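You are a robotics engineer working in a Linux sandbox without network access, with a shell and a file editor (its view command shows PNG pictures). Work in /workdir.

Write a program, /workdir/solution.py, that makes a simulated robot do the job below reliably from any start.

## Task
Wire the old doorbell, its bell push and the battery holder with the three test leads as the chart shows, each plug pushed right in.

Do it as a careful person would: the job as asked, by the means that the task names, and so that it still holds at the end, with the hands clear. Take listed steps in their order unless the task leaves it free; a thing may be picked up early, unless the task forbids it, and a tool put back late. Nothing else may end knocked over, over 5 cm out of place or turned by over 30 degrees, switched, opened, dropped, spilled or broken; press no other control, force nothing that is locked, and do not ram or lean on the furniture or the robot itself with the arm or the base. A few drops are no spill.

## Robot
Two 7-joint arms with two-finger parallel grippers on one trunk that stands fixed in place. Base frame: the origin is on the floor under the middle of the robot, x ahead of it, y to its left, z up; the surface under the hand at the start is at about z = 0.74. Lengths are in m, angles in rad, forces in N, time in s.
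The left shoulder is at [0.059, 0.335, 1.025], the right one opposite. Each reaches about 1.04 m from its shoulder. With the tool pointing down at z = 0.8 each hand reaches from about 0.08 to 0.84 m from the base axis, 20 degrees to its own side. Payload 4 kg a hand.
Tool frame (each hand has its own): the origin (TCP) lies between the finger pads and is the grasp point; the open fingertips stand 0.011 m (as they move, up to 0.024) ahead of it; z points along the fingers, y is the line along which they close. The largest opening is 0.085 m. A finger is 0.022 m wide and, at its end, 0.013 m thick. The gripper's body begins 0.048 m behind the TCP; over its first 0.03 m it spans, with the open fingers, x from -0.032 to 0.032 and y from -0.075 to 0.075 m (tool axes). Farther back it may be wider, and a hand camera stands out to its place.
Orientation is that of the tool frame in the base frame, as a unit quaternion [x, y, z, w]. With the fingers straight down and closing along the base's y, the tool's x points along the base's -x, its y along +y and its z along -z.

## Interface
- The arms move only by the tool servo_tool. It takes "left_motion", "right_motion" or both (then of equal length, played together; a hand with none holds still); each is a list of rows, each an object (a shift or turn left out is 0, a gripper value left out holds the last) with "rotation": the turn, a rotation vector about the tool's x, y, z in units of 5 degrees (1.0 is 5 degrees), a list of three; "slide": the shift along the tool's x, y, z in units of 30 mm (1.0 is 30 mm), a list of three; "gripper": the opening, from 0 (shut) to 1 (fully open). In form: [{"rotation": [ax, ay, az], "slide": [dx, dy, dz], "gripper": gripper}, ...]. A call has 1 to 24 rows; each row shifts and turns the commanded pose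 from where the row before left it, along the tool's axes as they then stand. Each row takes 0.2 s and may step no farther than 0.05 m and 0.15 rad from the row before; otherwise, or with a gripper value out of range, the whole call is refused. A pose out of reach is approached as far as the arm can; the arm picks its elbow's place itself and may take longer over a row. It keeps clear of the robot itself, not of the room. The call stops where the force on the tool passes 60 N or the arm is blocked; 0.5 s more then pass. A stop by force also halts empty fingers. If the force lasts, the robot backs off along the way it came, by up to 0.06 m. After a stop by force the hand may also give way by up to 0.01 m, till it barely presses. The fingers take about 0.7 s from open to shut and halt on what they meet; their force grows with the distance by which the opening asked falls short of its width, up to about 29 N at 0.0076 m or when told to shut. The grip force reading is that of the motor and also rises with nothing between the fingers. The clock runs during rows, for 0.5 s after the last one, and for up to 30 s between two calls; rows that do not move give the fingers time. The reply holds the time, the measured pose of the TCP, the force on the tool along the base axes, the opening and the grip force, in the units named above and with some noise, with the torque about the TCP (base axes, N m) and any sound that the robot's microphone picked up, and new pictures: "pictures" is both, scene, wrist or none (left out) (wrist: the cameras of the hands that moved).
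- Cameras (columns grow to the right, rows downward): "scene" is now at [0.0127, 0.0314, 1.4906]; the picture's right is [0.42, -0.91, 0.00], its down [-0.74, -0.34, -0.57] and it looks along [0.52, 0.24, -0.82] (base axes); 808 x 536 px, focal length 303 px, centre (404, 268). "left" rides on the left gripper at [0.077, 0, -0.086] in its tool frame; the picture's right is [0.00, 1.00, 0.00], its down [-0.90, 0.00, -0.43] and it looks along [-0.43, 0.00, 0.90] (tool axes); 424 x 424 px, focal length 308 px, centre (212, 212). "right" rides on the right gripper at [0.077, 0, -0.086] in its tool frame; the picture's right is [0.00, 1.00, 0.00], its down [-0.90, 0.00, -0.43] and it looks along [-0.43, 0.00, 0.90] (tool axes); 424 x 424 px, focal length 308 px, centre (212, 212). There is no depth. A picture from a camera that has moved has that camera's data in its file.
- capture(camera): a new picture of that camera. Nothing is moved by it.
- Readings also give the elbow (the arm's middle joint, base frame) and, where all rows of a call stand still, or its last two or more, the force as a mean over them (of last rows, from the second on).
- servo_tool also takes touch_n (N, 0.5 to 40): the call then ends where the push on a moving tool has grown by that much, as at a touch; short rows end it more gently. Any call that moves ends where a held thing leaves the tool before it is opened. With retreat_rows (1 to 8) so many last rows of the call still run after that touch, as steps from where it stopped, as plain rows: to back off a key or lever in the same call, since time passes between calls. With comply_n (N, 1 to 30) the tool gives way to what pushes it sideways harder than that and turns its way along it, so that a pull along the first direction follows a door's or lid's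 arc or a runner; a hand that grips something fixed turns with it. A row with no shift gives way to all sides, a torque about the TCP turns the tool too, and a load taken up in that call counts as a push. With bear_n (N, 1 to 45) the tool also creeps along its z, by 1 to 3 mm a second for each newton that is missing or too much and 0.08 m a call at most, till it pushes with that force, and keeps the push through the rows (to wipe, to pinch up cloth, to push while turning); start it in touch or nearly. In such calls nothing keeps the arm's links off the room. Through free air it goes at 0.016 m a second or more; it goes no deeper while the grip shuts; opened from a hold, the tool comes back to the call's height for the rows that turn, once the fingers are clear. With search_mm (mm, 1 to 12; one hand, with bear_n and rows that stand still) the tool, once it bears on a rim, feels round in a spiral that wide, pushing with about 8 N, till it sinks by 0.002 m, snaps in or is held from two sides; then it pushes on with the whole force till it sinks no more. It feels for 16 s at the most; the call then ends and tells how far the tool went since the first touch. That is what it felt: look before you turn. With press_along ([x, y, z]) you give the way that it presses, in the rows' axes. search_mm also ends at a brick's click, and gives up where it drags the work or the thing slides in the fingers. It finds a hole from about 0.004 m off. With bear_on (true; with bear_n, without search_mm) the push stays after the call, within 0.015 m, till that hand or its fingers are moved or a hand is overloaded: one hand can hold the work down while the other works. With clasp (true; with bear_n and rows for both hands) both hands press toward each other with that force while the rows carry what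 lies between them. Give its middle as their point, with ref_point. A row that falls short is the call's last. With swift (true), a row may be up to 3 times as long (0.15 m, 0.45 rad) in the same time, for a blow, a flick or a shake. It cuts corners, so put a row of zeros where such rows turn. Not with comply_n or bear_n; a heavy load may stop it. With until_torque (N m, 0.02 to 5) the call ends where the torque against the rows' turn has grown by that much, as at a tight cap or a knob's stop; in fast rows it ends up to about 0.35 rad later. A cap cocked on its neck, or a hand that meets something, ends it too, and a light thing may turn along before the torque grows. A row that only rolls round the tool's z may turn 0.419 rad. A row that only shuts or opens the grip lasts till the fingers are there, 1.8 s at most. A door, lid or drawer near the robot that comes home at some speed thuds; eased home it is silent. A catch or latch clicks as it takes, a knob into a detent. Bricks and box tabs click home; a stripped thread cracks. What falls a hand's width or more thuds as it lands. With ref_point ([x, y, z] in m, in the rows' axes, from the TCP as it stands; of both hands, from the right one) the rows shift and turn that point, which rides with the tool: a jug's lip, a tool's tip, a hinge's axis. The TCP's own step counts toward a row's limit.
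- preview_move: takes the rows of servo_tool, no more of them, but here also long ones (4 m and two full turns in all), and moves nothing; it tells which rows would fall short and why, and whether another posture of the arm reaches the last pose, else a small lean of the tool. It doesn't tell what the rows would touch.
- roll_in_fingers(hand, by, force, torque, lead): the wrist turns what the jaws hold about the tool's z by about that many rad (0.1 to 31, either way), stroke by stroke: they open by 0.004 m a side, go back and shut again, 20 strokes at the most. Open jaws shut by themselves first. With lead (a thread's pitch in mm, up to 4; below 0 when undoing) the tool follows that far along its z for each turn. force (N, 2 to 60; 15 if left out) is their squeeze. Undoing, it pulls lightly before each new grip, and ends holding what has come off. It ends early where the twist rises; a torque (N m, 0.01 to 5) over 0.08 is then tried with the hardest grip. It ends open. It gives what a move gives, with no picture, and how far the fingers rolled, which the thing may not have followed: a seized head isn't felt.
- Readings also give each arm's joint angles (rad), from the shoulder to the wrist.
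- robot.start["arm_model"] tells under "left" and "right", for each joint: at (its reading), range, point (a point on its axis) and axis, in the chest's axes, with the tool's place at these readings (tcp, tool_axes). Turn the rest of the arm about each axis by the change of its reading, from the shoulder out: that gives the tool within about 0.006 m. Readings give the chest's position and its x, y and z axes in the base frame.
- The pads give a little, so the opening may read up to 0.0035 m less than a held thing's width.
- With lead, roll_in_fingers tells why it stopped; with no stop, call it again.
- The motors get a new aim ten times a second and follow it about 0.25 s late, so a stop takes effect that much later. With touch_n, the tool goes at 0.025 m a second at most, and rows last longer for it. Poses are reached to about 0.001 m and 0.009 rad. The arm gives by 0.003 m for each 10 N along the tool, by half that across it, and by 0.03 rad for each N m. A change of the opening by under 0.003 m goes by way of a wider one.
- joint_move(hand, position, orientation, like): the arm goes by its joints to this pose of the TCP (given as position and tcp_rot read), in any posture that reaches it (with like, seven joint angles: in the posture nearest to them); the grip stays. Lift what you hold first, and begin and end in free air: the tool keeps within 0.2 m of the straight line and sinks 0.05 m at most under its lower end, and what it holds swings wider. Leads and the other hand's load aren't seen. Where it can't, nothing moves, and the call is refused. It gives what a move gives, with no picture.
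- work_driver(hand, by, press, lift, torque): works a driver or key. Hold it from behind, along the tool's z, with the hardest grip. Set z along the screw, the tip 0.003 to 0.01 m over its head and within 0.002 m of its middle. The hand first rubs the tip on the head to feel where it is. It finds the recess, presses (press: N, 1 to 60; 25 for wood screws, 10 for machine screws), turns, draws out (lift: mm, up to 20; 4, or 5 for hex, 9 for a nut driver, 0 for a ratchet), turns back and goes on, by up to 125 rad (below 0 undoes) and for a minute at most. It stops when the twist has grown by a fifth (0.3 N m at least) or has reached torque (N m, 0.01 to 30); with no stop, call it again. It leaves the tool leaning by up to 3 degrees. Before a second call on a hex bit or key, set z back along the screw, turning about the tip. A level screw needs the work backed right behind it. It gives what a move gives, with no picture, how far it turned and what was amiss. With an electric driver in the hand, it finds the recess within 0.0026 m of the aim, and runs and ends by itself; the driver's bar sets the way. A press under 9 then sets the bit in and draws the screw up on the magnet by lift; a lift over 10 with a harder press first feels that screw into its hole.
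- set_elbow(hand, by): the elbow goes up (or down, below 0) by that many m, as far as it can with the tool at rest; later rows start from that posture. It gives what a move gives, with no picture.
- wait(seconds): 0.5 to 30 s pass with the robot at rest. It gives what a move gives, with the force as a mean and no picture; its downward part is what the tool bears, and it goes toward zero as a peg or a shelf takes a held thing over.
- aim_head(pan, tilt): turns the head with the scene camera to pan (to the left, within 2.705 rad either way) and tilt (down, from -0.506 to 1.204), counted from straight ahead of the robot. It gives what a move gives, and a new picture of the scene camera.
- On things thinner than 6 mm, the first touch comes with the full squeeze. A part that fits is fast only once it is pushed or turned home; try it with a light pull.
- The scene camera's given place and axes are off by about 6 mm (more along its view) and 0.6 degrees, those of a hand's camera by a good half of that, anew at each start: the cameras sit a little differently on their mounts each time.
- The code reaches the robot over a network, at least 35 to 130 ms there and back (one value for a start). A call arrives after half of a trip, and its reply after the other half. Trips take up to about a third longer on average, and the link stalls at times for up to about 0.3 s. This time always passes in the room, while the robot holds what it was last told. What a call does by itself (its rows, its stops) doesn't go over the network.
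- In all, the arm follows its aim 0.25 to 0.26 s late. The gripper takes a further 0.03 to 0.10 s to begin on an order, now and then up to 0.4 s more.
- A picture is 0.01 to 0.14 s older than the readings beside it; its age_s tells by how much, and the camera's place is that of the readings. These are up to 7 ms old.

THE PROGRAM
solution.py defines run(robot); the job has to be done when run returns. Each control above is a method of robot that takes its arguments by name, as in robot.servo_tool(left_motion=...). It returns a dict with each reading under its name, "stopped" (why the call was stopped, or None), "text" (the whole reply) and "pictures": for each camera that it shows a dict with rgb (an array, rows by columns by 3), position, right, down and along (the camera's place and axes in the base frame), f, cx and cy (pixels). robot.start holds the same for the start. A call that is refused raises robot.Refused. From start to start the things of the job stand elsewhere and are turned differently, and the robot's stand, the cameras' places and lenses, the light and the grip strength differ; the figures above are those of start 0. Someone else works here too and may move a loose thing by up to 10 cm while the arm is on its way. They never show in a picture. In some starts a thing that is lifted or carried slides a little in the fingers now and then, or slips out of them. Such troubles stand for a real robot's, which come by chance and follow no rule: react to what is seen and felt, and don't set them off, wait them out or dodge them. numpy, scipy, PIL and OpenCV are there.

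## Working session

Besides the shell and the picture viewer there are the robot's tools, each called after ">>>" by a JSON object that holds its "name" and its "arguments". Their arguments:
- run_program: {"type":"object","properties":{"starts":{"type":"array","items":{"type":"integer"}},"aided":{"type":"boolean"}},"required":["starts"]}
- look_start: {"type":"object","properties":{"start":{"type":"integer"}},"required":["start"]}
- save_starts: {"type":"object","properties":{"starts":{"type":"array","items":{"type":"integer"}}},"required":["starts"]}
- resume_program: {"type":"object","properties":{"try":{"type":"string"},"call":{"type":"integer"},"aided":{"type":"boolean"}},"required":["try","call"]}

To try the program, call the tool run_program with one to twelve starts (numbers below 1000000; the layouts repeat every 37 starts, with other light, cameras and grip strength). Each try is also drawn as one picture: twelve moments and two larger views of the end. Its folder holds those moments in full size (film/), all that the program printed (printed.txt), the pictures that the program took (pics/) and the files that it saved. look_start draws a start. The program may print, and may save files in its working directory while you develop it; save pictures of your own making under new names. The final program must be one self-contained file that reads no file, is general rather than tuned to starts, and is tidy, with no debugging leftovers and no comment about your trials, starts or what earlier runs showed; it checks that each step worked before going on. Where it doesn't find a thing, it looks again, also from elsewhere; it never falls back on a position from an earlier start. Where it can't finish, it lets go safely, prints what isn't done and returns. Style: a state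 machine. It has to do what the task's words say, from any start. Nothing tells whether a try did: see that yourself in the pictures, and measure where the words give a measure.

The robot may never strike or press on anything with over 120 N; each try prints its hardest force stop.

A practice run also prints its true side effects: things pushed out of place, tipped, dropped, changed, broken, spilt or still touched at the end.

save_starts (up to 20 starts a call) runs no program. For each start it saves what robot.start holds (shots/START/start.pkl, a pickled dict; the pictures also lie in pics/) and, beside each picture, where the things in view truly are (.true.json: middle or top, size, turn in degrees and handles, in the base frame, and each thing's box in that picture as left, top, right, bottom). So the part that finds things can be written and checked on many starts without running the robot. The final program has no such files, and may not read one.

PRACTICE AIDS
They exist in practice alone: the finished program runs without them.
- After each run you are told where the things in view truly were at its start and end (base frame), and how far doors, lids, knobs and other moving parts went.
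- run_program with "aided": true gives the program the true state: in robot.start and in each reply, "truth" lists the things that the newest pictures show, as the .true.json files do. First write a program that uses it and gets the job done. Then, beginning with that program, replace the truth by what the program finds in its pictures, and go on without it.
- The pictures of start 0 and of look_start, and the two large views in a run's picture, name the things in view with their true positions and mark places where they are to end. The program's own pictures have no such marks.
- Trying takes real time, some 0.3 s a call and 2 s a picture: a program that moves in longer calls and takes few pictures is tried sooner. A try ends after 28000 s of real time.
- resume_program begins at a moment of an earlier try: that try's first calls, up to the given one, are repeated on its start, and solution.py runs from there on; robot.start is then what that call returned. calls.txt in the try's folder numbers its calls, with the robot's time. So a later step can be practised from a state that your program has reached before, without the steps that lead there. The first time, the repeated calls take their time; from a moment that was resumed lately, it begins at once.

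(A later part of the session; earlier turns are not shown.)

```bash
cd /workdir && cat dev/parts/30_plugs.py
```

```text
# ---------------------------------------------------------------- plugs

BODY_CORE = grid(*[(-size / 2 + BODY_ROUNDING, size / 2 - BODY_ROUNDING)
                   for size in (BODY_LENGTH, BODY_WIDTH, BODY_WIDTH)])
BOOT = np.array([(-BODY_LENGTH / 2 - back, radius * np.cos(angle), radius * np.sin(angle))
                 for back, radius in zip((0, BOOT_LENGTH), BOOT_RADII)
                 for angle in np.arange(12) * np.pi / 6])
TIP_AHEAD = BODY_LENGTH / 2 + PIN_LENGTH
BOOT_BEHIND = BODY_LENGTH / 2 + BOOT_LENGTH


@dataclass(eq=False)
class Plug:
    """A plug: the middle of its body, and its axes with x along the pin."""
    colour: str
    centre: np.ndarray
    axes: np.ndarray
    match: float = 0.0

    @property
    def yaw(self):
        return bearing(self.axes[:, 0])

    @property
    def pitch(self):
        return np.arcsin(np.clip(self.axes[2, 0], -1, 1))

    def along(self, distance):
        return self.centre + self.axes[:, 0] * distance

    def box(self, behind=BOOT_BEHIND, ahead=BODY_LENGTH / 2):
        half = BODY_WIDTH / 2
        return Box(self.centre, self.axes, (-behind, -half, -half), (ahead, half, half))

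    def distance_in(self, view, pixels):
        """Signed distance of the pixels from the plug's outline in the view."""
        scale = view.focal / max(view.depth(self.centre), 0.02)
        body, boot = (outline_distance(pixels, view.project(self.centre + shape @ self.axes.T))
                      for shape in (BODY_CORE, BOOT))
        return np.minimum(body - BODY_ROUNDING * scale, boot)


class Patch:
    """The pixels round a plug in one view, to compare outlines with."""

    def __init__(self, view, plug, radius=0.034):
        self.view = view
        self.scale = view.focal / max(view.depth(plug.centre), 0.02)
        height, width = view.rgb.shape[:2]
        stride = 1 + int(self.scale / 1800)
        ticks = np.arange(-int(radius * self.scale), int(radius * self.scale) + 1, stride)
        offsets = np.stack(np.meshgrid(ticks, ticks), -1).reshape(-1, 2)
        offsets = offsets[np.linalg.norm(offsets, axis=1) <= ticks[-1]]
        pixels = np.round(view.project(plug.along(-0.004))).astype(int) + offsets
        u, v = np.clip(pixels, 0, [width - 1, height - 1]).T
        self.pixels = pixels.astype(float)
        self.seen = view.masks[plug.colour][v, u]
        self.weight = view.trusted(plug.colour)[v, u] * (u == pixels[:, 0]) * (v == pixels[:, 1])

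    def misfit(self, plug, blur=0.0):
        """Per pixel: drawn less seen colour, where colour runs `blur` pixels over the outline."""
        distance = plug.distance_in(self.view, self.pixels) - blur
        drawn = 0.5 - 0.5 * np.tanh(distance / 1.2)
        return (drawn - self.seen) * self.weight

    def agreement(self, plug, blur):
        """(match of the outline from 0 to 1, share of the plug that is in sight)."""
        distance = plug.distance_in(self.view, self.pixels) - blur
        inside, rim = distance < 0, (distance > 0) & (distance < 0.004 * self.scale)
        visible = (self.weight * inside).sum()
        filled = (self.seen * self.weight * inside).sum()
        spilt = (self.seen * self.weight * rim).sum()
        return filled / (visible + spilt + 1), visible / (inside.sum() + 1)


def overall_match(patches, plug, blur=0.4):
    match, visible = np.array([patch.agreement(plug, blur) for patch in patches]).T
    return float(match @ visible / (visible.sum() + 1e-6) * ramp(visible.max(), 0.2, 0.5))


def fit_plug(views, guess, build, spread, blur=0.15):
    """Fit a plug's outline to the views. build(values) makes the plug from its free values;
    these start at 0 and are expected within `spread`, as the colour's run is within `blur`."""
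    patches = [Patch(view, guess) for view in views]
    spread = np.array([*spread, blur])

    def residuals(scaled):
        *values, run = scaled * spread
        plug = build(np.array(values))
        return np.concatenate([patch.misfit(plug, run) for patch in patches] + [scaled])

    def jacobian(scaled):
        base = residuals(scaled)
        return np.stack([(residuals(scaled + step) - base) / 0.004
                         for step in 0.004 * np.eye(len(scaled))], 1)

    *values, run = spread * least_squares(residuals, np.zeros(len(spread)), jacobian,
                                          ftol=1e-4, max_nfev=25).x
    plug = build(np.array(values))
    plug.match = overall_match(patches, plug, np.clip(run, -0.5, 1.0))
    return plug


def fit_flat(views, guess):
    """Fit place and yaw of a plug, keeping its height."""
    def build(v):
        return Plug(guess.colour, guess.centre + [v[0], v[1], 0], frame(guess.yaw + v[2]))
    return fit_plug(views, guess, build, (0.01, 0.01, 0.5))


def fit_free(views, guess):
    """Fit the whole pose of a plug; that takes two views."""
    def build(v):
        return Plug(guess.colour, guess.centre + v[:3],
                    frame(guess.yaw + v[3], guess.pitch + v[4], v[5]))
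    return fit_plug(views, guess, build, (0.01, 0.01, 0.003, 0.5, 0.06, 0.1), blur=0.5)


def fit_along(views, home):
    """Fit how far a plug stands out of its socket; `home` is its pose when right in."""
    def build(v):
        return replace(start, centre=start.centre + start.axes @ [v[0], v[1], v[2]])
    trials = [replace(home, centre=home.along(-gap)) for gap in (0.0, 0.006, 0.012, 0.018)]
    start = max(trials, key=lambda trial: match_in(views, trial))
    return fit_plug(views, start, build, (0.005, 0.0002, 0.0001))


def match_in(views, plug):
    return overall_match([Patch(view, plug) for view in views], plug)


def plug_guesses(view, colour, board):
    """Where the colour is as thick as a plug in this view, as plugs flat on the table."""
    mask = view.masks[colour] > 0.5
    bridged = mask | (ndimage.binary_closing(mask, iterations=4) & (view.trusted(colour) < 0.5))
    thickness = ndimage.distance_transform_edt(bridged)
    pixels = np.argwhere(thickness > 2)[:, ::-1]
    places = view.on_level(pixels, board.table_z + BODY_WIDTH / 2)
    radii = thickness[pixels[:, 1], pixels[:, 0]] * view.depth(places) / view.focal
    ahead, left, _ = board.local(places).T
    keep = (radii > 0.0042) & (ahead < 0.085) & (ahead > -0.36) & (np.abs(left) < 0.55)
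    places, radii, guesses = places[keep], radii[keep], []
    while len(places) and len(guesses) < 5:
        group = np.linalg.norm(places - places[radii.argmax()], axis=1) < 0.02
        middle = places[group & (radii > 0.75 * radii.max())].mean(0)
        places, radii = places[~group], radii[~group]
        turned = [Plug(colour, middle, frame(yaw)) for yaw in np.radians(np.arange(0, 180, 15))]
        patch = Patch(view, turned[0])
        guesses.append(min(turned, key=lambda trial: np.sum(patch.misfit(trial) ** 2)))
    return guesses


def tail_share(views, plug):
    """How much more of its colour lies behind the plug, at the cable, than at the pin."""
    def coloured(distance):
        points = plug.centre + grid(distance, np.arange(-2, 3) * 0.002, [0.0]) @ plug.axes.T
        return np.mean([view.sample(view.masks[plug.colour], points).mean() for view in views])
    reach = np.array([0.024, 0.028, 0.032])
    return coloured(-reach) - coloured(reach)


def settle_plug(views, guess):
    """The best fit near a guess: flat on the table, or resting on something."""
    flat = fit_flat(views, guess)
    if len(views) < 2:
        return flat
    raised = [replace(flat, centre=view.on_level(view.project(guess.centre), guess.centre[2] + up))
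              for view in views[:2] for up in (0.003, 0.008, 0.014)]
    free = fit_free(views, max([flat] + raised, key=lambda trial: match_in(views, trial)))
    is_raised = free.centre[2] > flat.centre[2] + 0.0015 and free.match > flat.match + 0.01
    return free if is_raised else flat


def oriented(views, view, guess):
    """The plug near a guess made in one view, with its pin at the right end; or None."""
    patch, ends = Patch(view, guess), []
    for turn in (0, np.pi):
        trials = [Plug(guess.colour, guess.along(shift), frame(guess.yaw + turn))
                  for shift in np.arange(-3, 4) * 0.003]
        ends.append(fit_flat([view], min(trials, key=lambda t: np.sum(patch.misfit(t) ** 2))))
    if max(end.match for end in ends) < 0.5:
        return None
    return max((fit_flat(views, end) for end in ends),
               key=lambda end: end.match + 0.4 * tail_share(views, end))


def loose_plugs(views, colour, board, known):
    """The plugs of a colour that lie on the table, best first; `known` are those last seen."""
    found = []

    def is_found(guess):
        return any(np.linalg.norm(plug.centre - guess.centre) < 0.012 for plug in found)

    for plug in known:
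        if plug.colour == colour and match_in(views, plug) > 0.4:
            again = fit_flat(views, replace(plug, centre=board.on_table(plug.centre)))
            if again.match > 0.6 and np.linalg.norm(again.centre - plug.centre) < 0.004:
                found.append(again)
    for view in views:
        for guess in plug_guesses(view, colour, board):
            plug = None if is_found(guess) else oriented(views, view, guess)
            if plug is not None:
                plug = plug if plug.match > 0.82 else settle_plug(views, plug)
                found += [plug] * (plug.match > 0.58)
    kept = []
    for plug in sorted(found, key=lambda plug: -plug.match):
        if all(np.linalg.norm(plug.centre - other.centre) > 0.0135 for other in kept):
            kept.append(plug)
    return kept


# ---------------------------------------------------------------- cables

def lies_over(views, upper, lower):
    """By how many crossings the lead of colour `upper` seems to lie over the other."""
    votes = 0
    for view in views:
        masks = [view.masks[colour] > 0.4 for colour in (upper, lower)]
        pieces = [ndimage.label(mask, np.ones((3, 3)))[0] for mask in masks]
        near = [ndimage.binary_dilation(mask, iterations=3) for mask in masks]
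        contacts, count = ndimage.label(ndimage.binary_dilation(near[0] & near[1], iterations=2))
        for contact in range(1, count + 1):
            top, bottom = (np.count_nonzero(np.bincount(piece[contacts == contact])[1:] > 5)
                           for piece in pieces)
            votes += np.sign(bottom - top) * (top > 0 and bottom > 0)
    return votes / len(views)


def trace_cable(views, plug, table_z, step=0.006, count=22):
    """Follow the cable from the plug's boot: its points, and how well each one is seen."""
    images = [np.where(view.trusted(plug.colour) > 0.5,
                       cv2.GaussianBlur(view.masks[plug.colour], (0, 0), 1.2), 0.3)
              for view in views]
    choices = grid(np.radians(np.arange(-30, 31, 7.5)), (-0.002, -0.001, 0, 0.001, 0.002))
    paths = np.r_[plug.along(-BOOT_BEHIND), 1.0][None, None]
    yaws, scores = np.array([plug.yaw + np.pi]), np.zeros(1)
    for _ in range(count):
        parent, choice = np.divmod(np.arange(len(paths) * len(choices)), len(choices))
        turn, rise = choices[choice].T
        yaws = yaws[parent] + turn
        points = paths[parent, -1, :3] + np.c_[step * np.cos(yaws), step * np.sin(yaws), rise]
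        points[:, 2] = np.maximum(points[:, 2], table_z + CABLE_RADIUS)
        seen = np.mean([view.sample(image, points, 0.3) for view, image in zip(views, images)], 0)
        scores = scores[parent] + seen - 0.5 * turn ** 2 - (points[:, 2] - table_z)
        order = np.argsort(-scores)
        _, first = np.unique(np.round(points[order] / 0.001), axis=0, return_index=True)
        best = order[np.sort(first)[:120]]
        paths = np.concatenate([paths[parent[best]], np.c_[points, seen][best, None]], 1)
        yaws, scores = yaws[best], scores[best]
    return paths[0, :, :3], paths[0, :, 3]


class Clutter:
    """Where other leads may be in space, next to a part of one that is to be gripped."""

    def __init__(self, views, colour, own_box):
        self.views, self.images = views, []
        for view in views:
            own = view.masks[colour] * ~view.covered([own_box.points()], 2)
            rest = sum(mask for name, mask in view.masks.items() if name != colour)
            self.images.append(np.float32(np.where(view.hidden, 2.0, np.minimum(own + rest, 1))))

    def volume_in(self, box, step=0.002):
        """Cubic mm of the box that are coloured in every view, of two or more, that shows them."""
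        points = box.points(step)
        values = np.array([view.sample(image, points, 2.0)
                           for view, image in zip(self.views, self.images)])
        filled = (values.min(0) > 0.4) & ((values < 1.01).sum(0) >= 2)
        return filled.mean() * np.abs(np.prod(np.subtract(box.high, box.low))) * 1e9
```

```bash
cd /workdir && cat dev/parts/40_arms.py dev/parts/45_plan.py
```

```text
# ---------------------------------------------------------------- arms

CAMERA_IN_TOOL = np.array([0.077, 0.0, -0.086])
CAMERA_LEAN = np.radians(25.4)
ROW_TURN = 0.13
MAX_ROWS = 24


def row(start, end):
    """The servo row from one (position, axes) to another."""
    turn = Rotation.from_matrix(start[1].T @ end[1]).as_rotvec()
    return {"rotation": (turn / np.radians(5)).tolist(),
            "slide": ((end[0] - start[0]) @ start[1] / 0.03).tolist()}


def between(start, end, step, turn):
    """Poses from just after `start` to `end`, at most `step` and `turn` apart."""
    swing = np.hypot(end.yaw - start.yaw, end.tilt - start.tilt)
    count = int(max(np.linalg.norm(end.position - start.position) / step, swing / turn)) + 1
    return [Pose(start.position + share * (end.position - start.position),
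                 start.yaw + share * (end.yaw - start.yaw),
                 start.tilt + share * (end.tilt - start.tilt))
            for share in np.arange(1, count + 1) / count]


def looking_at(target, yaw, tilt, distance):
    """The pose whose camera sees the target from that far, well above the fingertips."""
    pose = Pose(target, yaw, tilt)
    sight = frame(yaw, tilt + CAMERA_LEAN - np.radians(5)) @ -UP
    return pose.shifted(-sight * distance - pose.axes @ CAMERA_IN_TOOL)


class Hand:
    """What is known of one arm: its readings, its aim and its camera."""

    def __init__(self, name, start):
        self.name = name
        self.side = 1 if name == "left" else -1
        self.mount = np.zeros(6)
        self.table_colour = None
        self.yaw = 0.0
        self.read(start)
        self.aim_here()
        model = start["arm_model"][name]
        joints = np.array(model["point"])
        self.shoulder = joints[1] + start["chest position"]
        self.length = np.linalg.norm(joints[3] - joints[1]) + np.linalg.norm(joints[5] - joints[3])
        self.wrist_to_tcp = np.linalg.norm(model["tcp"] - joints[5])
        self.rest = Pose(np.array([0.42, self.side * 0.34, 1.02]), self.side * 0.3)

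    def read(self, reply):
        self.position = np.array(reply[f"{self.name}_position"])
        self.axes = Rotation.from_quat(reply[f"{self.name}_tcp_rot"]).as_matrix()
        self.opening = reply[f"{self.name}_opening"]
        self.force = np.array(reply.get(f"{self.name}_mean force", reply[f"{self.name}_ft_force"]))
        self.yaw += wrap(np.arctan2(-self.axes[0, 1], self.axes[1, 1]) - self.yaw)

    @property
    def pose(self):
        tilt = np.arctan2(self.axes[:, 2] @ heading(self.yaw), -self.axes[2, 2])
        return Pose(self.position, self.yaw, tilt)

    def aim_here(self):
        """Count further rows from where the tool is, not from where it was sent."""
        self.aim, self.aim_axes = self.pose, self.axes

    def steps(self, waypoints, step, turn):
        ends = [self.aim] + list(waypoints)
        return [pose for a, b in zip(ends, ends[1:]) for pose in between(a, b, step, turn)]

    def rows(self, poses):
        frames = [(self.aim.position, self.aim_axes)] + [(p.position, p.axes) for p in poses]
        return [row(a, b) for a, b in zip(frames, frames[1:])]

    def stretch(self, pose):
        """The share of the arm's length that this pose takes."""
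        wrist = pose.position - pose.axes[:, 2] * self.wrist_to_tcp
        return np.linalg.norm(wrist - self.shoulder) / self.length


class Arms:
    """Moves and pictures, in terms of poses in the base frame."""

    def __init__(self, robot):
        self.robot = robot
        self.left, self.right = Hand("left", robot.start), Hand("right", robot.start)
        self.hands = (self.left, self.right)
        self.snaps = 0

    def other(self, hand):
        return self.right if hand is self.left else self.left

    def take(self, reply):
        for hand in self.hands:
            hand.read(reply)
        self.snaps += "snap" in reply["text"].partition("heard:")[2].partition("\n")[0]
        return reply

    def servo(self, rows, **options):
        """Play rows, given by hand; the shorter list is filled up with rows of rest."""
        count = max(map(len, rows.values()))
        motions = {f"{hand.name}_motion": own + [{}] * (count - len(own))
                   for hand, own in rows.items()}
        return self.take(self.robot.servo_tool(**motions, **options))

    def travel(self, paths, step=0.04, opening=None, settle=0, **options):
        """Lead hands through their waypoints together; False if they were stopped."""
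        poses = {hand: hand.steps(path, step, ROW_TURN) for hand, path in paths.items()}
        batch = MAX_ROWS - settle
        while poses:
            rows = {hand: hand.rows(own[:batch]) for hand, own in poses.items()}
            for hand, own in poses.items():
                hand.aim = own[:batch][-1]
                hand.aim_axes = hand.aim.axes
                if opening and hand in opening:
                    rows[hand][0]["gripper"] = opening[hand] / FULL_OPENING
                if len(own) <= batch:
                    rows[hand] += [{}] * settle
            stopped = self.servo(rows, **options)["stopped"]
            for hand in poses:
                turn = Rotation.from_matrix(hand.axes.T @ hand.aim_axes).magnitude()
                if stopped or np.linalg.norm(hand.position - hand.aim.position) > 0.01 or turn > 0.04:
                    hand.aim_here()
            if stopped:
                return False
            poses = {hand: own[batch:] for hand, own in poses.items() if own[batch:]}
        return True

    def move(self, hand, *waypoints, opening=None, **options):
        opening = None if opening is None else {hand: opening}
        return self.travel({hand: waypoints}, opening=opening, **options)

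    def rise(self, z):
        """Lift each hand that is lower straight up to this height."""
        for hand in self.hands:
            if hand.position[2] < z - 0.01:
                hand.aim_here()
                self.move(hand, hand.aim.shifted(UP * (z - hand.position[2])), step=0.03)

    def home_in(self, hand, target, miss, tolerance):
        """Take out what a move to `target` left of its error; miss() gives that error."""
        for _ in range(5):
            error = miss()
            if np.linalg.norm(error) < tolerance:
                break
            hand.aim = target.shifted(-0.75 * error)
            hand.aim_axes = hand.aim.axes
            self.move(hand, target, settle=1)

    def slide(self, hand, by, count, settle=0, **options):
        """Shift the tool by a vector in `count` rows, without turning it."""
        rows = [{"slide": (by @ hand.aim_axes / count / 0.03).tolist()}] * count
        stopped = self.servo({hand: rows + [{}] * settle}, **options)["stopped"]
        hand.aim = hand.aim.shifted(by)
        if stopped:
            hand.aim_here()
        return not stopped

    def grip(self, hand, opening):
        self.servo({hand: [{"gripper": opening / FULL_OPENING}, {}]})

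    def in_reach(self, hand, waypoints):
        """Whether the arm can follow the waypoints, with the other one at rest."""
        other = self.other(hand)
        rows = {hand: hand.rows(hand.steps(waypoints, 1.0, 1.0)),
                other: other.rows(other.steps([other.rest], 1.0, 1.0))}
        count = len(rows[hand])
        if count > MAX_ROWS:
            return False
        try:
            reply = self.robot.preview_move(**{
                f"{h.name}_motion": (own + [{}] * count)[:count] for h, own in rows.items()})
        except self.robot.Refused:
            return False
        return f"{hand.name} hand would fall short" not in reply["text"]

    def picture(self, hand):
        return self.robot.capture(camera=hand.name)["pictures"][hand.name]

    def view(self, hand):
        return ColourView(self.picture(hand), hand.mount, hand.table_colour,
                          finger_boxes(hand.position, hand.axes, hand.opening))



# ---------------------------------------------------------------- planning

GRIP_OPENING, LOOK_OPENING, TUG_OPENING = 0.0215, 0.045, 0.017
CARRY_HEIGHT = 0.062
STAND_OFF = 0.016
MAX_STRETCH = 0.965
LOOP_DEPTH = 0.14            # how far a short lead's loop hangs out from its sockets
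TILTS = np.radians([8, 14, 20, 26, 32, 38])
SEAT_SHIFTS = np.array([-1, -4, 1.5, -7, -10, -13]) / 1000
PARK_SHIFTS = np.concatenate([SEAT_SHIFTS, np.array([5, 9, 13, -16]) / 1000])


@dataclass
class Hold:
    """A plug as it sits in a hand: its middle and axes in the tool frame."""
    colour: str
    centre: np.ndarray
    axes: np.ndarray

    @classmethod
    def of(cls, plug, tool):
        """The pads centre the plug and square it; the rest of its pose stays."""
        centre = (plug.centre - tool.position) @ tool.axes * [1, 0, 1]
        pin = unit(plug.axes[:, 0] @ tool.axes * [1, 0, 1])
        return cls(plug.colour, centre, np.column_stack([pin, [0, 1, 0], np.cross(pin, [0, 1, 0])]))

    def plug(self, tool):
        return Plug(self.colour, tool.position + tool.axes @ self.centre, tool.axes @ self.axes)

    def slid(self, x, z, turn):
        """This hold after a slide between the pads, which adds `turn` to its level tilt."""
        return Hold(self.colour, self.centre + [x, 0, z], frame(0, -turn) @ self.axes)

    def as_seen(self, view, tool):
        """(the hold that the hand's own camera shows, how well it matches).

        That one view fixes the plug's front and rear edge, but not its distance,
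        so the least slide is taken that explains the two edges.
        """
        def plug_after(slide):
            return self.slid(*slide[:3]).plug(tool)

        def edges(plug):
            corners = np.array([(BODY_LENGTH, 0, BODY_WIDTH), (-BODY_LENGTH, 0, -BODY_WIDTH)]) / 2
            return view.project(plug.centre + corners @ plug.axes.T)[:, 1]

        def build(v):
            plug = plug_after(start + v[:3])
            return replace(plug, centre=plug.centre + tool.axes[:, 1] * v[3])

        start = max(grid(np.arange(-3, 4) * 0.004, (0, 0.006), (0, -0.25, 0.25)),
                    key=lambda slide: match_in([view], plug_after(slide))
                    - 3 * np.linalg.norm(slide * [1, 1, 0.02]))
        seen = fit_plug([view], plug_after(start), build, (0.003, 0.003, 0.08, 0.0005), blur=0.001)
        log("sight", edges(seen) - edges(self.plug(tool)), seen.match)
        if np.abs(edges(seen) - edges(self.plug(tool))).max() < 2.0:
            return self, seen.match
        spread = np.array([0.003, 0.003, 0.05])
        slide = spread * least_squares(
            lambda v: np.r_[(edges(plug_after(v * spread)) - edges(seen)) / 0.8, v], np.zeros(3)).x
        log("slid", slide * [1000, 1000, 57.3])
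        return self.slid(*slide), seen.match

    def felt(self, short):
        """The hold if the pin's tip proves to be that far short, along the camera's line of sight."""
        sight = self.centre + self.axes[:, 0] * TIP_AHEAD - CAMERA_IN_TOOL
        return replace(self, centre=self.centre - sight * short / (sight @ self.axes[:, 0]))

    @property
    def level_tilt(self):
        """The tool's tilt at which the plug lies level."""
        return np.arctan2(self.axes[2, 0], -self.axes[0, 0])

    @property
    def fit_to_push(self):
        """Whether the plug can go right in before the hand meets the device."""
        front = (np.array([-0.011, 0, tip_reach(BODY_WIDTH)]) - self.centre) @ self.axes[:, 0]
        return 0 < self.level_tilt < np.radians(45) and -0.011 < front < BODY_LENGTH / 2 - 0.0005

    def pose_for(self, centre, yaw):
        """The tool's pose that has the plug level, with its middle at `centre`."""
        pose = Pose(centre, yaw, self.level_tilt)
        return pose.shifted(-pose.axes @ self.centre)


@dataclass
class Errand:
    """A plug that one hand takes to socket k, or only to a better spot on the table."""
    plug: Plug
    k: int
    hand: Hand
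    tilt: float
    shift: float             # of the pads along the plug, from its middle
    spot: Plug = None
    lift: float = 0.0        # of the fingertips, to clear a cable on the table
    covered: bool = False    # by a cable, so that it is drawn out backwards

    @property
    def grip(self):
        pose = Pose(self.plug.along(self.shift), self.plug.yaw, self.tilt + self.plug.pitch)
        rise = 0.0013 + self.lift - BODY_WIDTH / 2 + 0.011 * np.sin(self.tilt)
        return pose.shifted(UP * rise - pose.axes[:, 2] * tip_reach(BODY_WIDTH))

    @property
    def approach(self):
        return self.grip.shifted(-self.grip.axes[:, 2] * 0.04)

    @property
    def looks(self):
        """Two poses over the plug, from which it is measured."""
        grip = self.grip
        return grip.shifted(UP * 0.14 + heading(grip.yaw) * 0.02), grip.shifted(UP * 0.055)


class Bench:
    """What is known of the work, and the moves that it allows."""

    def __init__(self, board, hands):
        self.board, self.hands = board, hands
        self.seated = set()
        self.loose = []
        self.views = []

    # -- sockets and seated leads

    def home_plug(self, k):
        """The plug as it sits when right in socket k."""
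        yaw = self.board.socket_yaw(k)
        return Plug(CHART[k], self.board.sockets[k] - heading(yaw) * (BODY_LENGTH / 2 + 0.0012),
                    frame(yaw))

    def at_socket(self, hold, k, depth):
        """The tool's pose with the pin's tip that deep in socket k."""
        yaw = self.board.socket_yaw(k)
        return hold.pose_for(self.board.sockets[k] + heading(yaw) * (depth - TIP_AHEAD), yaw)

    def sockets_of(self, colour):
        return [k for k in range(6) if CHART[k] == colour]

    def free_sockets(self, colour):
        return [k for k in self.sockets_of(colour) if k not in self.seated]

    def under_loop(self, colour, point, margin=0.03):
        """Whether the point lies under the lead of this colour once that is plugged in."""
        ahead, left, _ = self.board.local(point)
        first, second = self.board.local(self.board.sockets[self.sockets_of(colour)])[:, 1]
        if colour == "yellow":
            across = min(abs(left - first), abs(left - second))
        else:
            across = max(left - first, second - left)
        return max(across, -ahead - LOOP_DEPTH) < margin

    def trapped(self, colour, point):
        """Whether the point lies in the loop of another short lead that is plugged in."""
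        return any(other != colour and not self.free_sockets(other) and self.under_loop(other, point)
                   for other in ("red", "blue"))

    def table_view(self, view):
        return view.without(self.board.housings + [self.home_plug(k).box() for k in self.seated])

    # -- the order of the work

    def next_plugs(self, colour):
        """(plug, socket) for the plugs of a lead that may go in next."""
        plugs = sorted((plug for plug in self.loose if plug.colour == colour),
                       key=lambda plug: -self.board.local(plug.centre)[1])
        free = self.free_sockets(colour)
        if len(plugs) == 1:
            free.sort(key=lambda k: np.linalg.norm(self.board.sockets[k] - plugs[0].centre))
        return list(zip(plugs, free))

    def leading(self, colour):
        """The (plug, socket) to begin a lead with: a short one is drawn out to its outer socket."""
        pairs = self.next_plugs(colour)
        if colour != "yellow" and len(pairs) == 2:
            return [max(pairs, key=lambda pair: abs(pair[1] - 2.5))]
        return pairs

    def in_the_way(self, colour):
        """(plug, socket) for the plugs that this short lead's loop would shut in."""
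        if colour == "yellow" or len(self.free_sockets(colour)) < 2:
            return []
        return [(plug, k) for other in COLOURS if other != colour for plug, k in self.leading(other)
                if self.under_loop(colour, plug.centre)]

    def rank(self, plug, k):
        """Lower goes first: a begun short lead, the long lead, then the upper short lead."""
        colour = plug.colour
        begun = len(self.free_sockets(colour)) == 1
        if colour == "yellow":
            outside = abs(self.board.local(plug.centre)[1])
            return 1.5 - outside
        if begun:
            return 0.0
        other = "red" if colour == "blue" else "blue"
        below = len(self.free_sockets(other)) == 2 and lies_over(self.views, other, colour) > 0.2
        behind = (plug, k) not in self.leading(colour)
        return 2.0 + 0.3 * bool(self.in_the_way(colour)) + 0.6 * below + 4.0 * behind

    # -- room for the hand

    def clearance(self, pose, opening, plug):
        """The least gap from the hand to the devices and to all plugs but this one."""
        boxes = hand_boxes(pose, opening)
        surface = np.concatenate([box.points(0.012) for box in boxes])
        gaps = [box.distance(surface).min() - 0.002 for box in self.board.boxes]
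        for other in self.loose + [self.home_plug(k) for k in self.seated]:
            if 0.012 < np.linalg.norm(other.centre - plug.centre) and \
                    np.linalg.norm(other.centre - pose.position) < 0.12:
                points = np.concatenate([other.box(BODY_LENGTH / 2).points(0.004),
                                         [other.along(-0.021), other.along(0.02)]])
                gaps += [box.distance(points).min() for box in boxes]
        return min(gaps)

    def has_room(self, errand):
        return (self.clearance(errand.grip, GRIP_OPENING, errand.plug) > 0.0005
                and self.clearance(errand.looks[1], LOOK_OPENING, errand.plug) > 0.0)

    def spot_cost(self, spot):
        """How bad a place on the table is for a plug to wait in."""
        ahead, left, _ = self.board.local(spot.centre)
        if not -TABLE_DEPTH + 0.05 < ahead < -0.06 or abs(left) > 0.38:
            return np.inf
        for k in set(self.sockets_of(spot.colour)) & self.seated:
            span = np.linalg.norm(spot.centre - self.board.sockets[k])
            if span > (0.58 if spot.colour == "yellow" else 0.27):
                return np.inf
        cost = sum((1.0 if other == "yellow" else 3.0) * self.under_loop(other, spot.centre, 0.048)
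                   for other in COLOURS if other != spot.colour)
        points = Box(spot.centre, spot.axes, (-0.025, -0.028, -0.003), (0.035, 0.028, -0.003))
        return cost + 6.0 * np.mean([view.sample(np.float32(view.others[spot.colour]),
                                                 points.points(0.003)) for view in self.views])

    # -- errands

    def route(self, errand, hold, start):
        """Waypoints from the grip to just before the socket, or just over the spot."""
        board, held = self.board, hold.plug(start)
        points = [start.shifted(UP * 0.012)]
        if errand.covered:
            points = [start.shifted(UP * 0.004), start.shifted(UP * 0.006 - heading(start.yaw) * 0.035)]
        if errand.spot is not None:
            over = hold.pose_for(errand.spot.centre + UP * 0.018, errand.spot.yaw)
            return points + [points[-1].shifted(UP * 0.008), over]
        ahead, left, _ = board.local(hold.plug(points[-1]).centre)
        points.append(hold.pose_for(board.place(min(ahead, -0.075), left, CARRY_HEIGHT), start.yaw))
        yaw, front = board.socket_yaw(errand.k), self.at_socket(hold, errand.k, -STAND_OFF)
        other = {"red": "blue", "blue": "red"}.get(held.colour)
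        if other and len(self.free_sockets(held.colour)) == 2 and not self.free_sockets(other):
            beyond = board.local(board.sockets[errand.k])[1] * 1.5
            points.append(hold.pose_for(board.place(-0.085, beyond, CARRY_HEIGHT), yaw))
        return points + [front.shifted(UP * (CARRY_HEIGHT - SOCKET_HEIGHT) - heading(yaw) * 0.024),
                         front]

    def path(self, errand):
        """All the poses that the errand takes the hand through."""
        grip = errand.grip
        hold = Hold.of(errand.plug, grip)
        pushed = [] if errand.spot else [self.at_socket(hold, errand.k, PIN_LENGTH + 0.008)]
        return [*errand.looks, grip, *self.route(errand, hold, grip), *pushed]

    def effort(self, errand):
        stretch = max(errand.hand.stretch(pose) for pose in self.path(errand))
        if stretch > MAX_STRETCH:
            return np.inf
        return (10 * max(stretch - 0.88, 0) + 2 * abs(errand.tilt - np.radians(14))
                + 0.5 * max(-errand.hand.side * errand.plug.yaw, 0) + 40 * abs(errand.shift + 0.001))

    def errands(self, plug, k, spot=None):
        """The ways to take the plug to socket k or to a spot, the easiest first."""
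        options = []
        for tilt in TILTS:
            trials = (Errand(plug, k, self.hands[0], tilt, shift, spot)
                      for shift in (PARK_SHIFTS if spot else SEAT_SHIFTS))
            errand = next(filter(self.has_room, trials), None)
            if errand:
                options += [replace(errand, hand=hand) for hand in self.hands]
        ranked = sorted(((self.effort(errand), n) for n, errand in enumerate(options)))
        return [options[n] for effort, n in ranked if effort < np.inf]

    def parking_spots(self, plug, k):
        """Places near the plug from which a hand can take it on to socket k, the best first."""
        _, left, _ = self.board.local(plug.centre)
        ranked = []
        for ahead, aside in grid(np.arange(-0.23, -0.07, 0.02), np.arange(-0.21, 0.22, 0.03)):
            centre = self.board.place(ahead, left + aside, BODY_WIDTH / 2)
            spot = Plug(plug.colour, centre, frame(np.clip(plug.yaw, -0.35, 0.35)))
            way = np.linalg.norm(centre - plug.centre)
            if way > 0.025:
                ranked.append((self.spot_cost(spot) + 6 * way + 3 * abs(aside), len(ranked), spot))
        for cost, _, spot in sorted(ranked):
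            if cost < np.inf and min(self.effort(Errand(spot, k, hand, tilt, -0.001))
                                     for hand, tilt in product(self.hands, TILTS[1:5])) < 1.2:
                yield spot

    def best_grip(self, errand, views):
        """The errand with the pads where cables hinder them least, and how much they do."""
        clutter = Clutter(views, errand.plug.colour, errand.plug.box(0.034))
        options = []
        for shift, lift in product(PARK_SHIFTS if errand.spot else SEAT_SHIFTS, (0.0, 0.004)):
            trial = replace(errand, shift=shift, lift=lift)
            if self.has_room(trial):
                hindrance = clutter.volume_in(swept(trial.grip, GRIP_OPENING))
                options.append((hindrance + 3000 * abs(shift + 0.001) + 4000 * lift,
                                len(options), hindrance, trial))
        if not options:
            return errand, np.inf
        _, _, hindrance, best = min(options)
        above = Box(best.plug.centre, best.plug.axes, (-0.015, -0.008, 0.005), (0.035, 0.008, 0.04))
        return replace(best, covered=clutter.volume_in(above) > 40), hindrance

    def tugs(self, plug, views):
        """Ways to draw the plug into the open by its cable: (hand, grip, end), the best first."""
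        cable, seen = trace_cable(views, plug, self.board.table_z)
        options = []
        for n in range(3, len(cable) - 2, 2):
            point, yaw = cable[n], bearing(cable[n - 2] - cable[n + 2])
            if seen[n - 1:n + 2].min() < 0.45:
                continue
            tips = max(point[2] - 0.006, self.board.table_z + 0.0004)
            grip = Pose(np.r_[point[:2], tips + tip_reach(0.004)], yaw)
            own = Box(point, frame(yaw), (-0.03, -0.005, -0.004), (0.03, 0.005, 0.004))
            cost = (0.04 * n + 3 * self.trapped(plug.colour, point)
                    + Clutter(views, plug.colour, own).volume_in(swept(grip, TUG_OPENING)) / 100)
            drag, spot_cost = self.best_drag(plug, point)
            for hand in self.hands:
                grip = replace(grip, yaw=hand.side * 0.9 + wrap(2 * (yaw - hand.side * 0.9)) / 2)
                end = grip.shifted(drag + UP * 0.003)
                stretch = max(hand.stretch(grip), hand.stretch(end))
                if stretch < MAX_STRETCH and self.clearance(grip, TUG_OPENING, plug) > 0.001:
                    options.append((cost + spot_cost + stretch, len(options), hand, grip, end))
        return [option[2:] for option in sorted(options) if option[0] < np.inf]

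    def best_drag(self, plug, point):
        """The drag of this point of the cable that leaves the trailing plug best off, and its cost."""
        options = []
        for length, angle in grid((0.04, 0.07, 0.10, 0.13), np.radians(np.arange(0, 360, 20))):
            drag = heading(angle) * length
            trailing = (plug.centre - point - drag) * [1, 1, 0]
            pulled = np.linalg.norm(trailing) - np.linalg.norm((plug.centre - point)[:2])
            if pulled > 0.03 and self.board.local(point + drag)[0] > -TABLE_DEPTH + 0.015:
                spot = Plug(plug.colour, plug.centre - unit(trailing) * pulled, frame(bearing(trailing)))
                options.append((self.spot_cost(spot) + 5 * length + 0.4 * abs(spot.yaw),
                                len(options), drag))
        cost, _, drag = min(options, default=(np.inf, 0, np.zeros(3)))
        return drag, cost


def swept(grip, opening):
    """The room that the fingers pass through on their way down and as they shut."""
    half, tip = opening / 2 + 0.0135, tip_reach(opening)
    return Box(grip.position, grip.axes, (-0.011, -half, tip - 0.04), (0.011, half, tip - 0.001))
```

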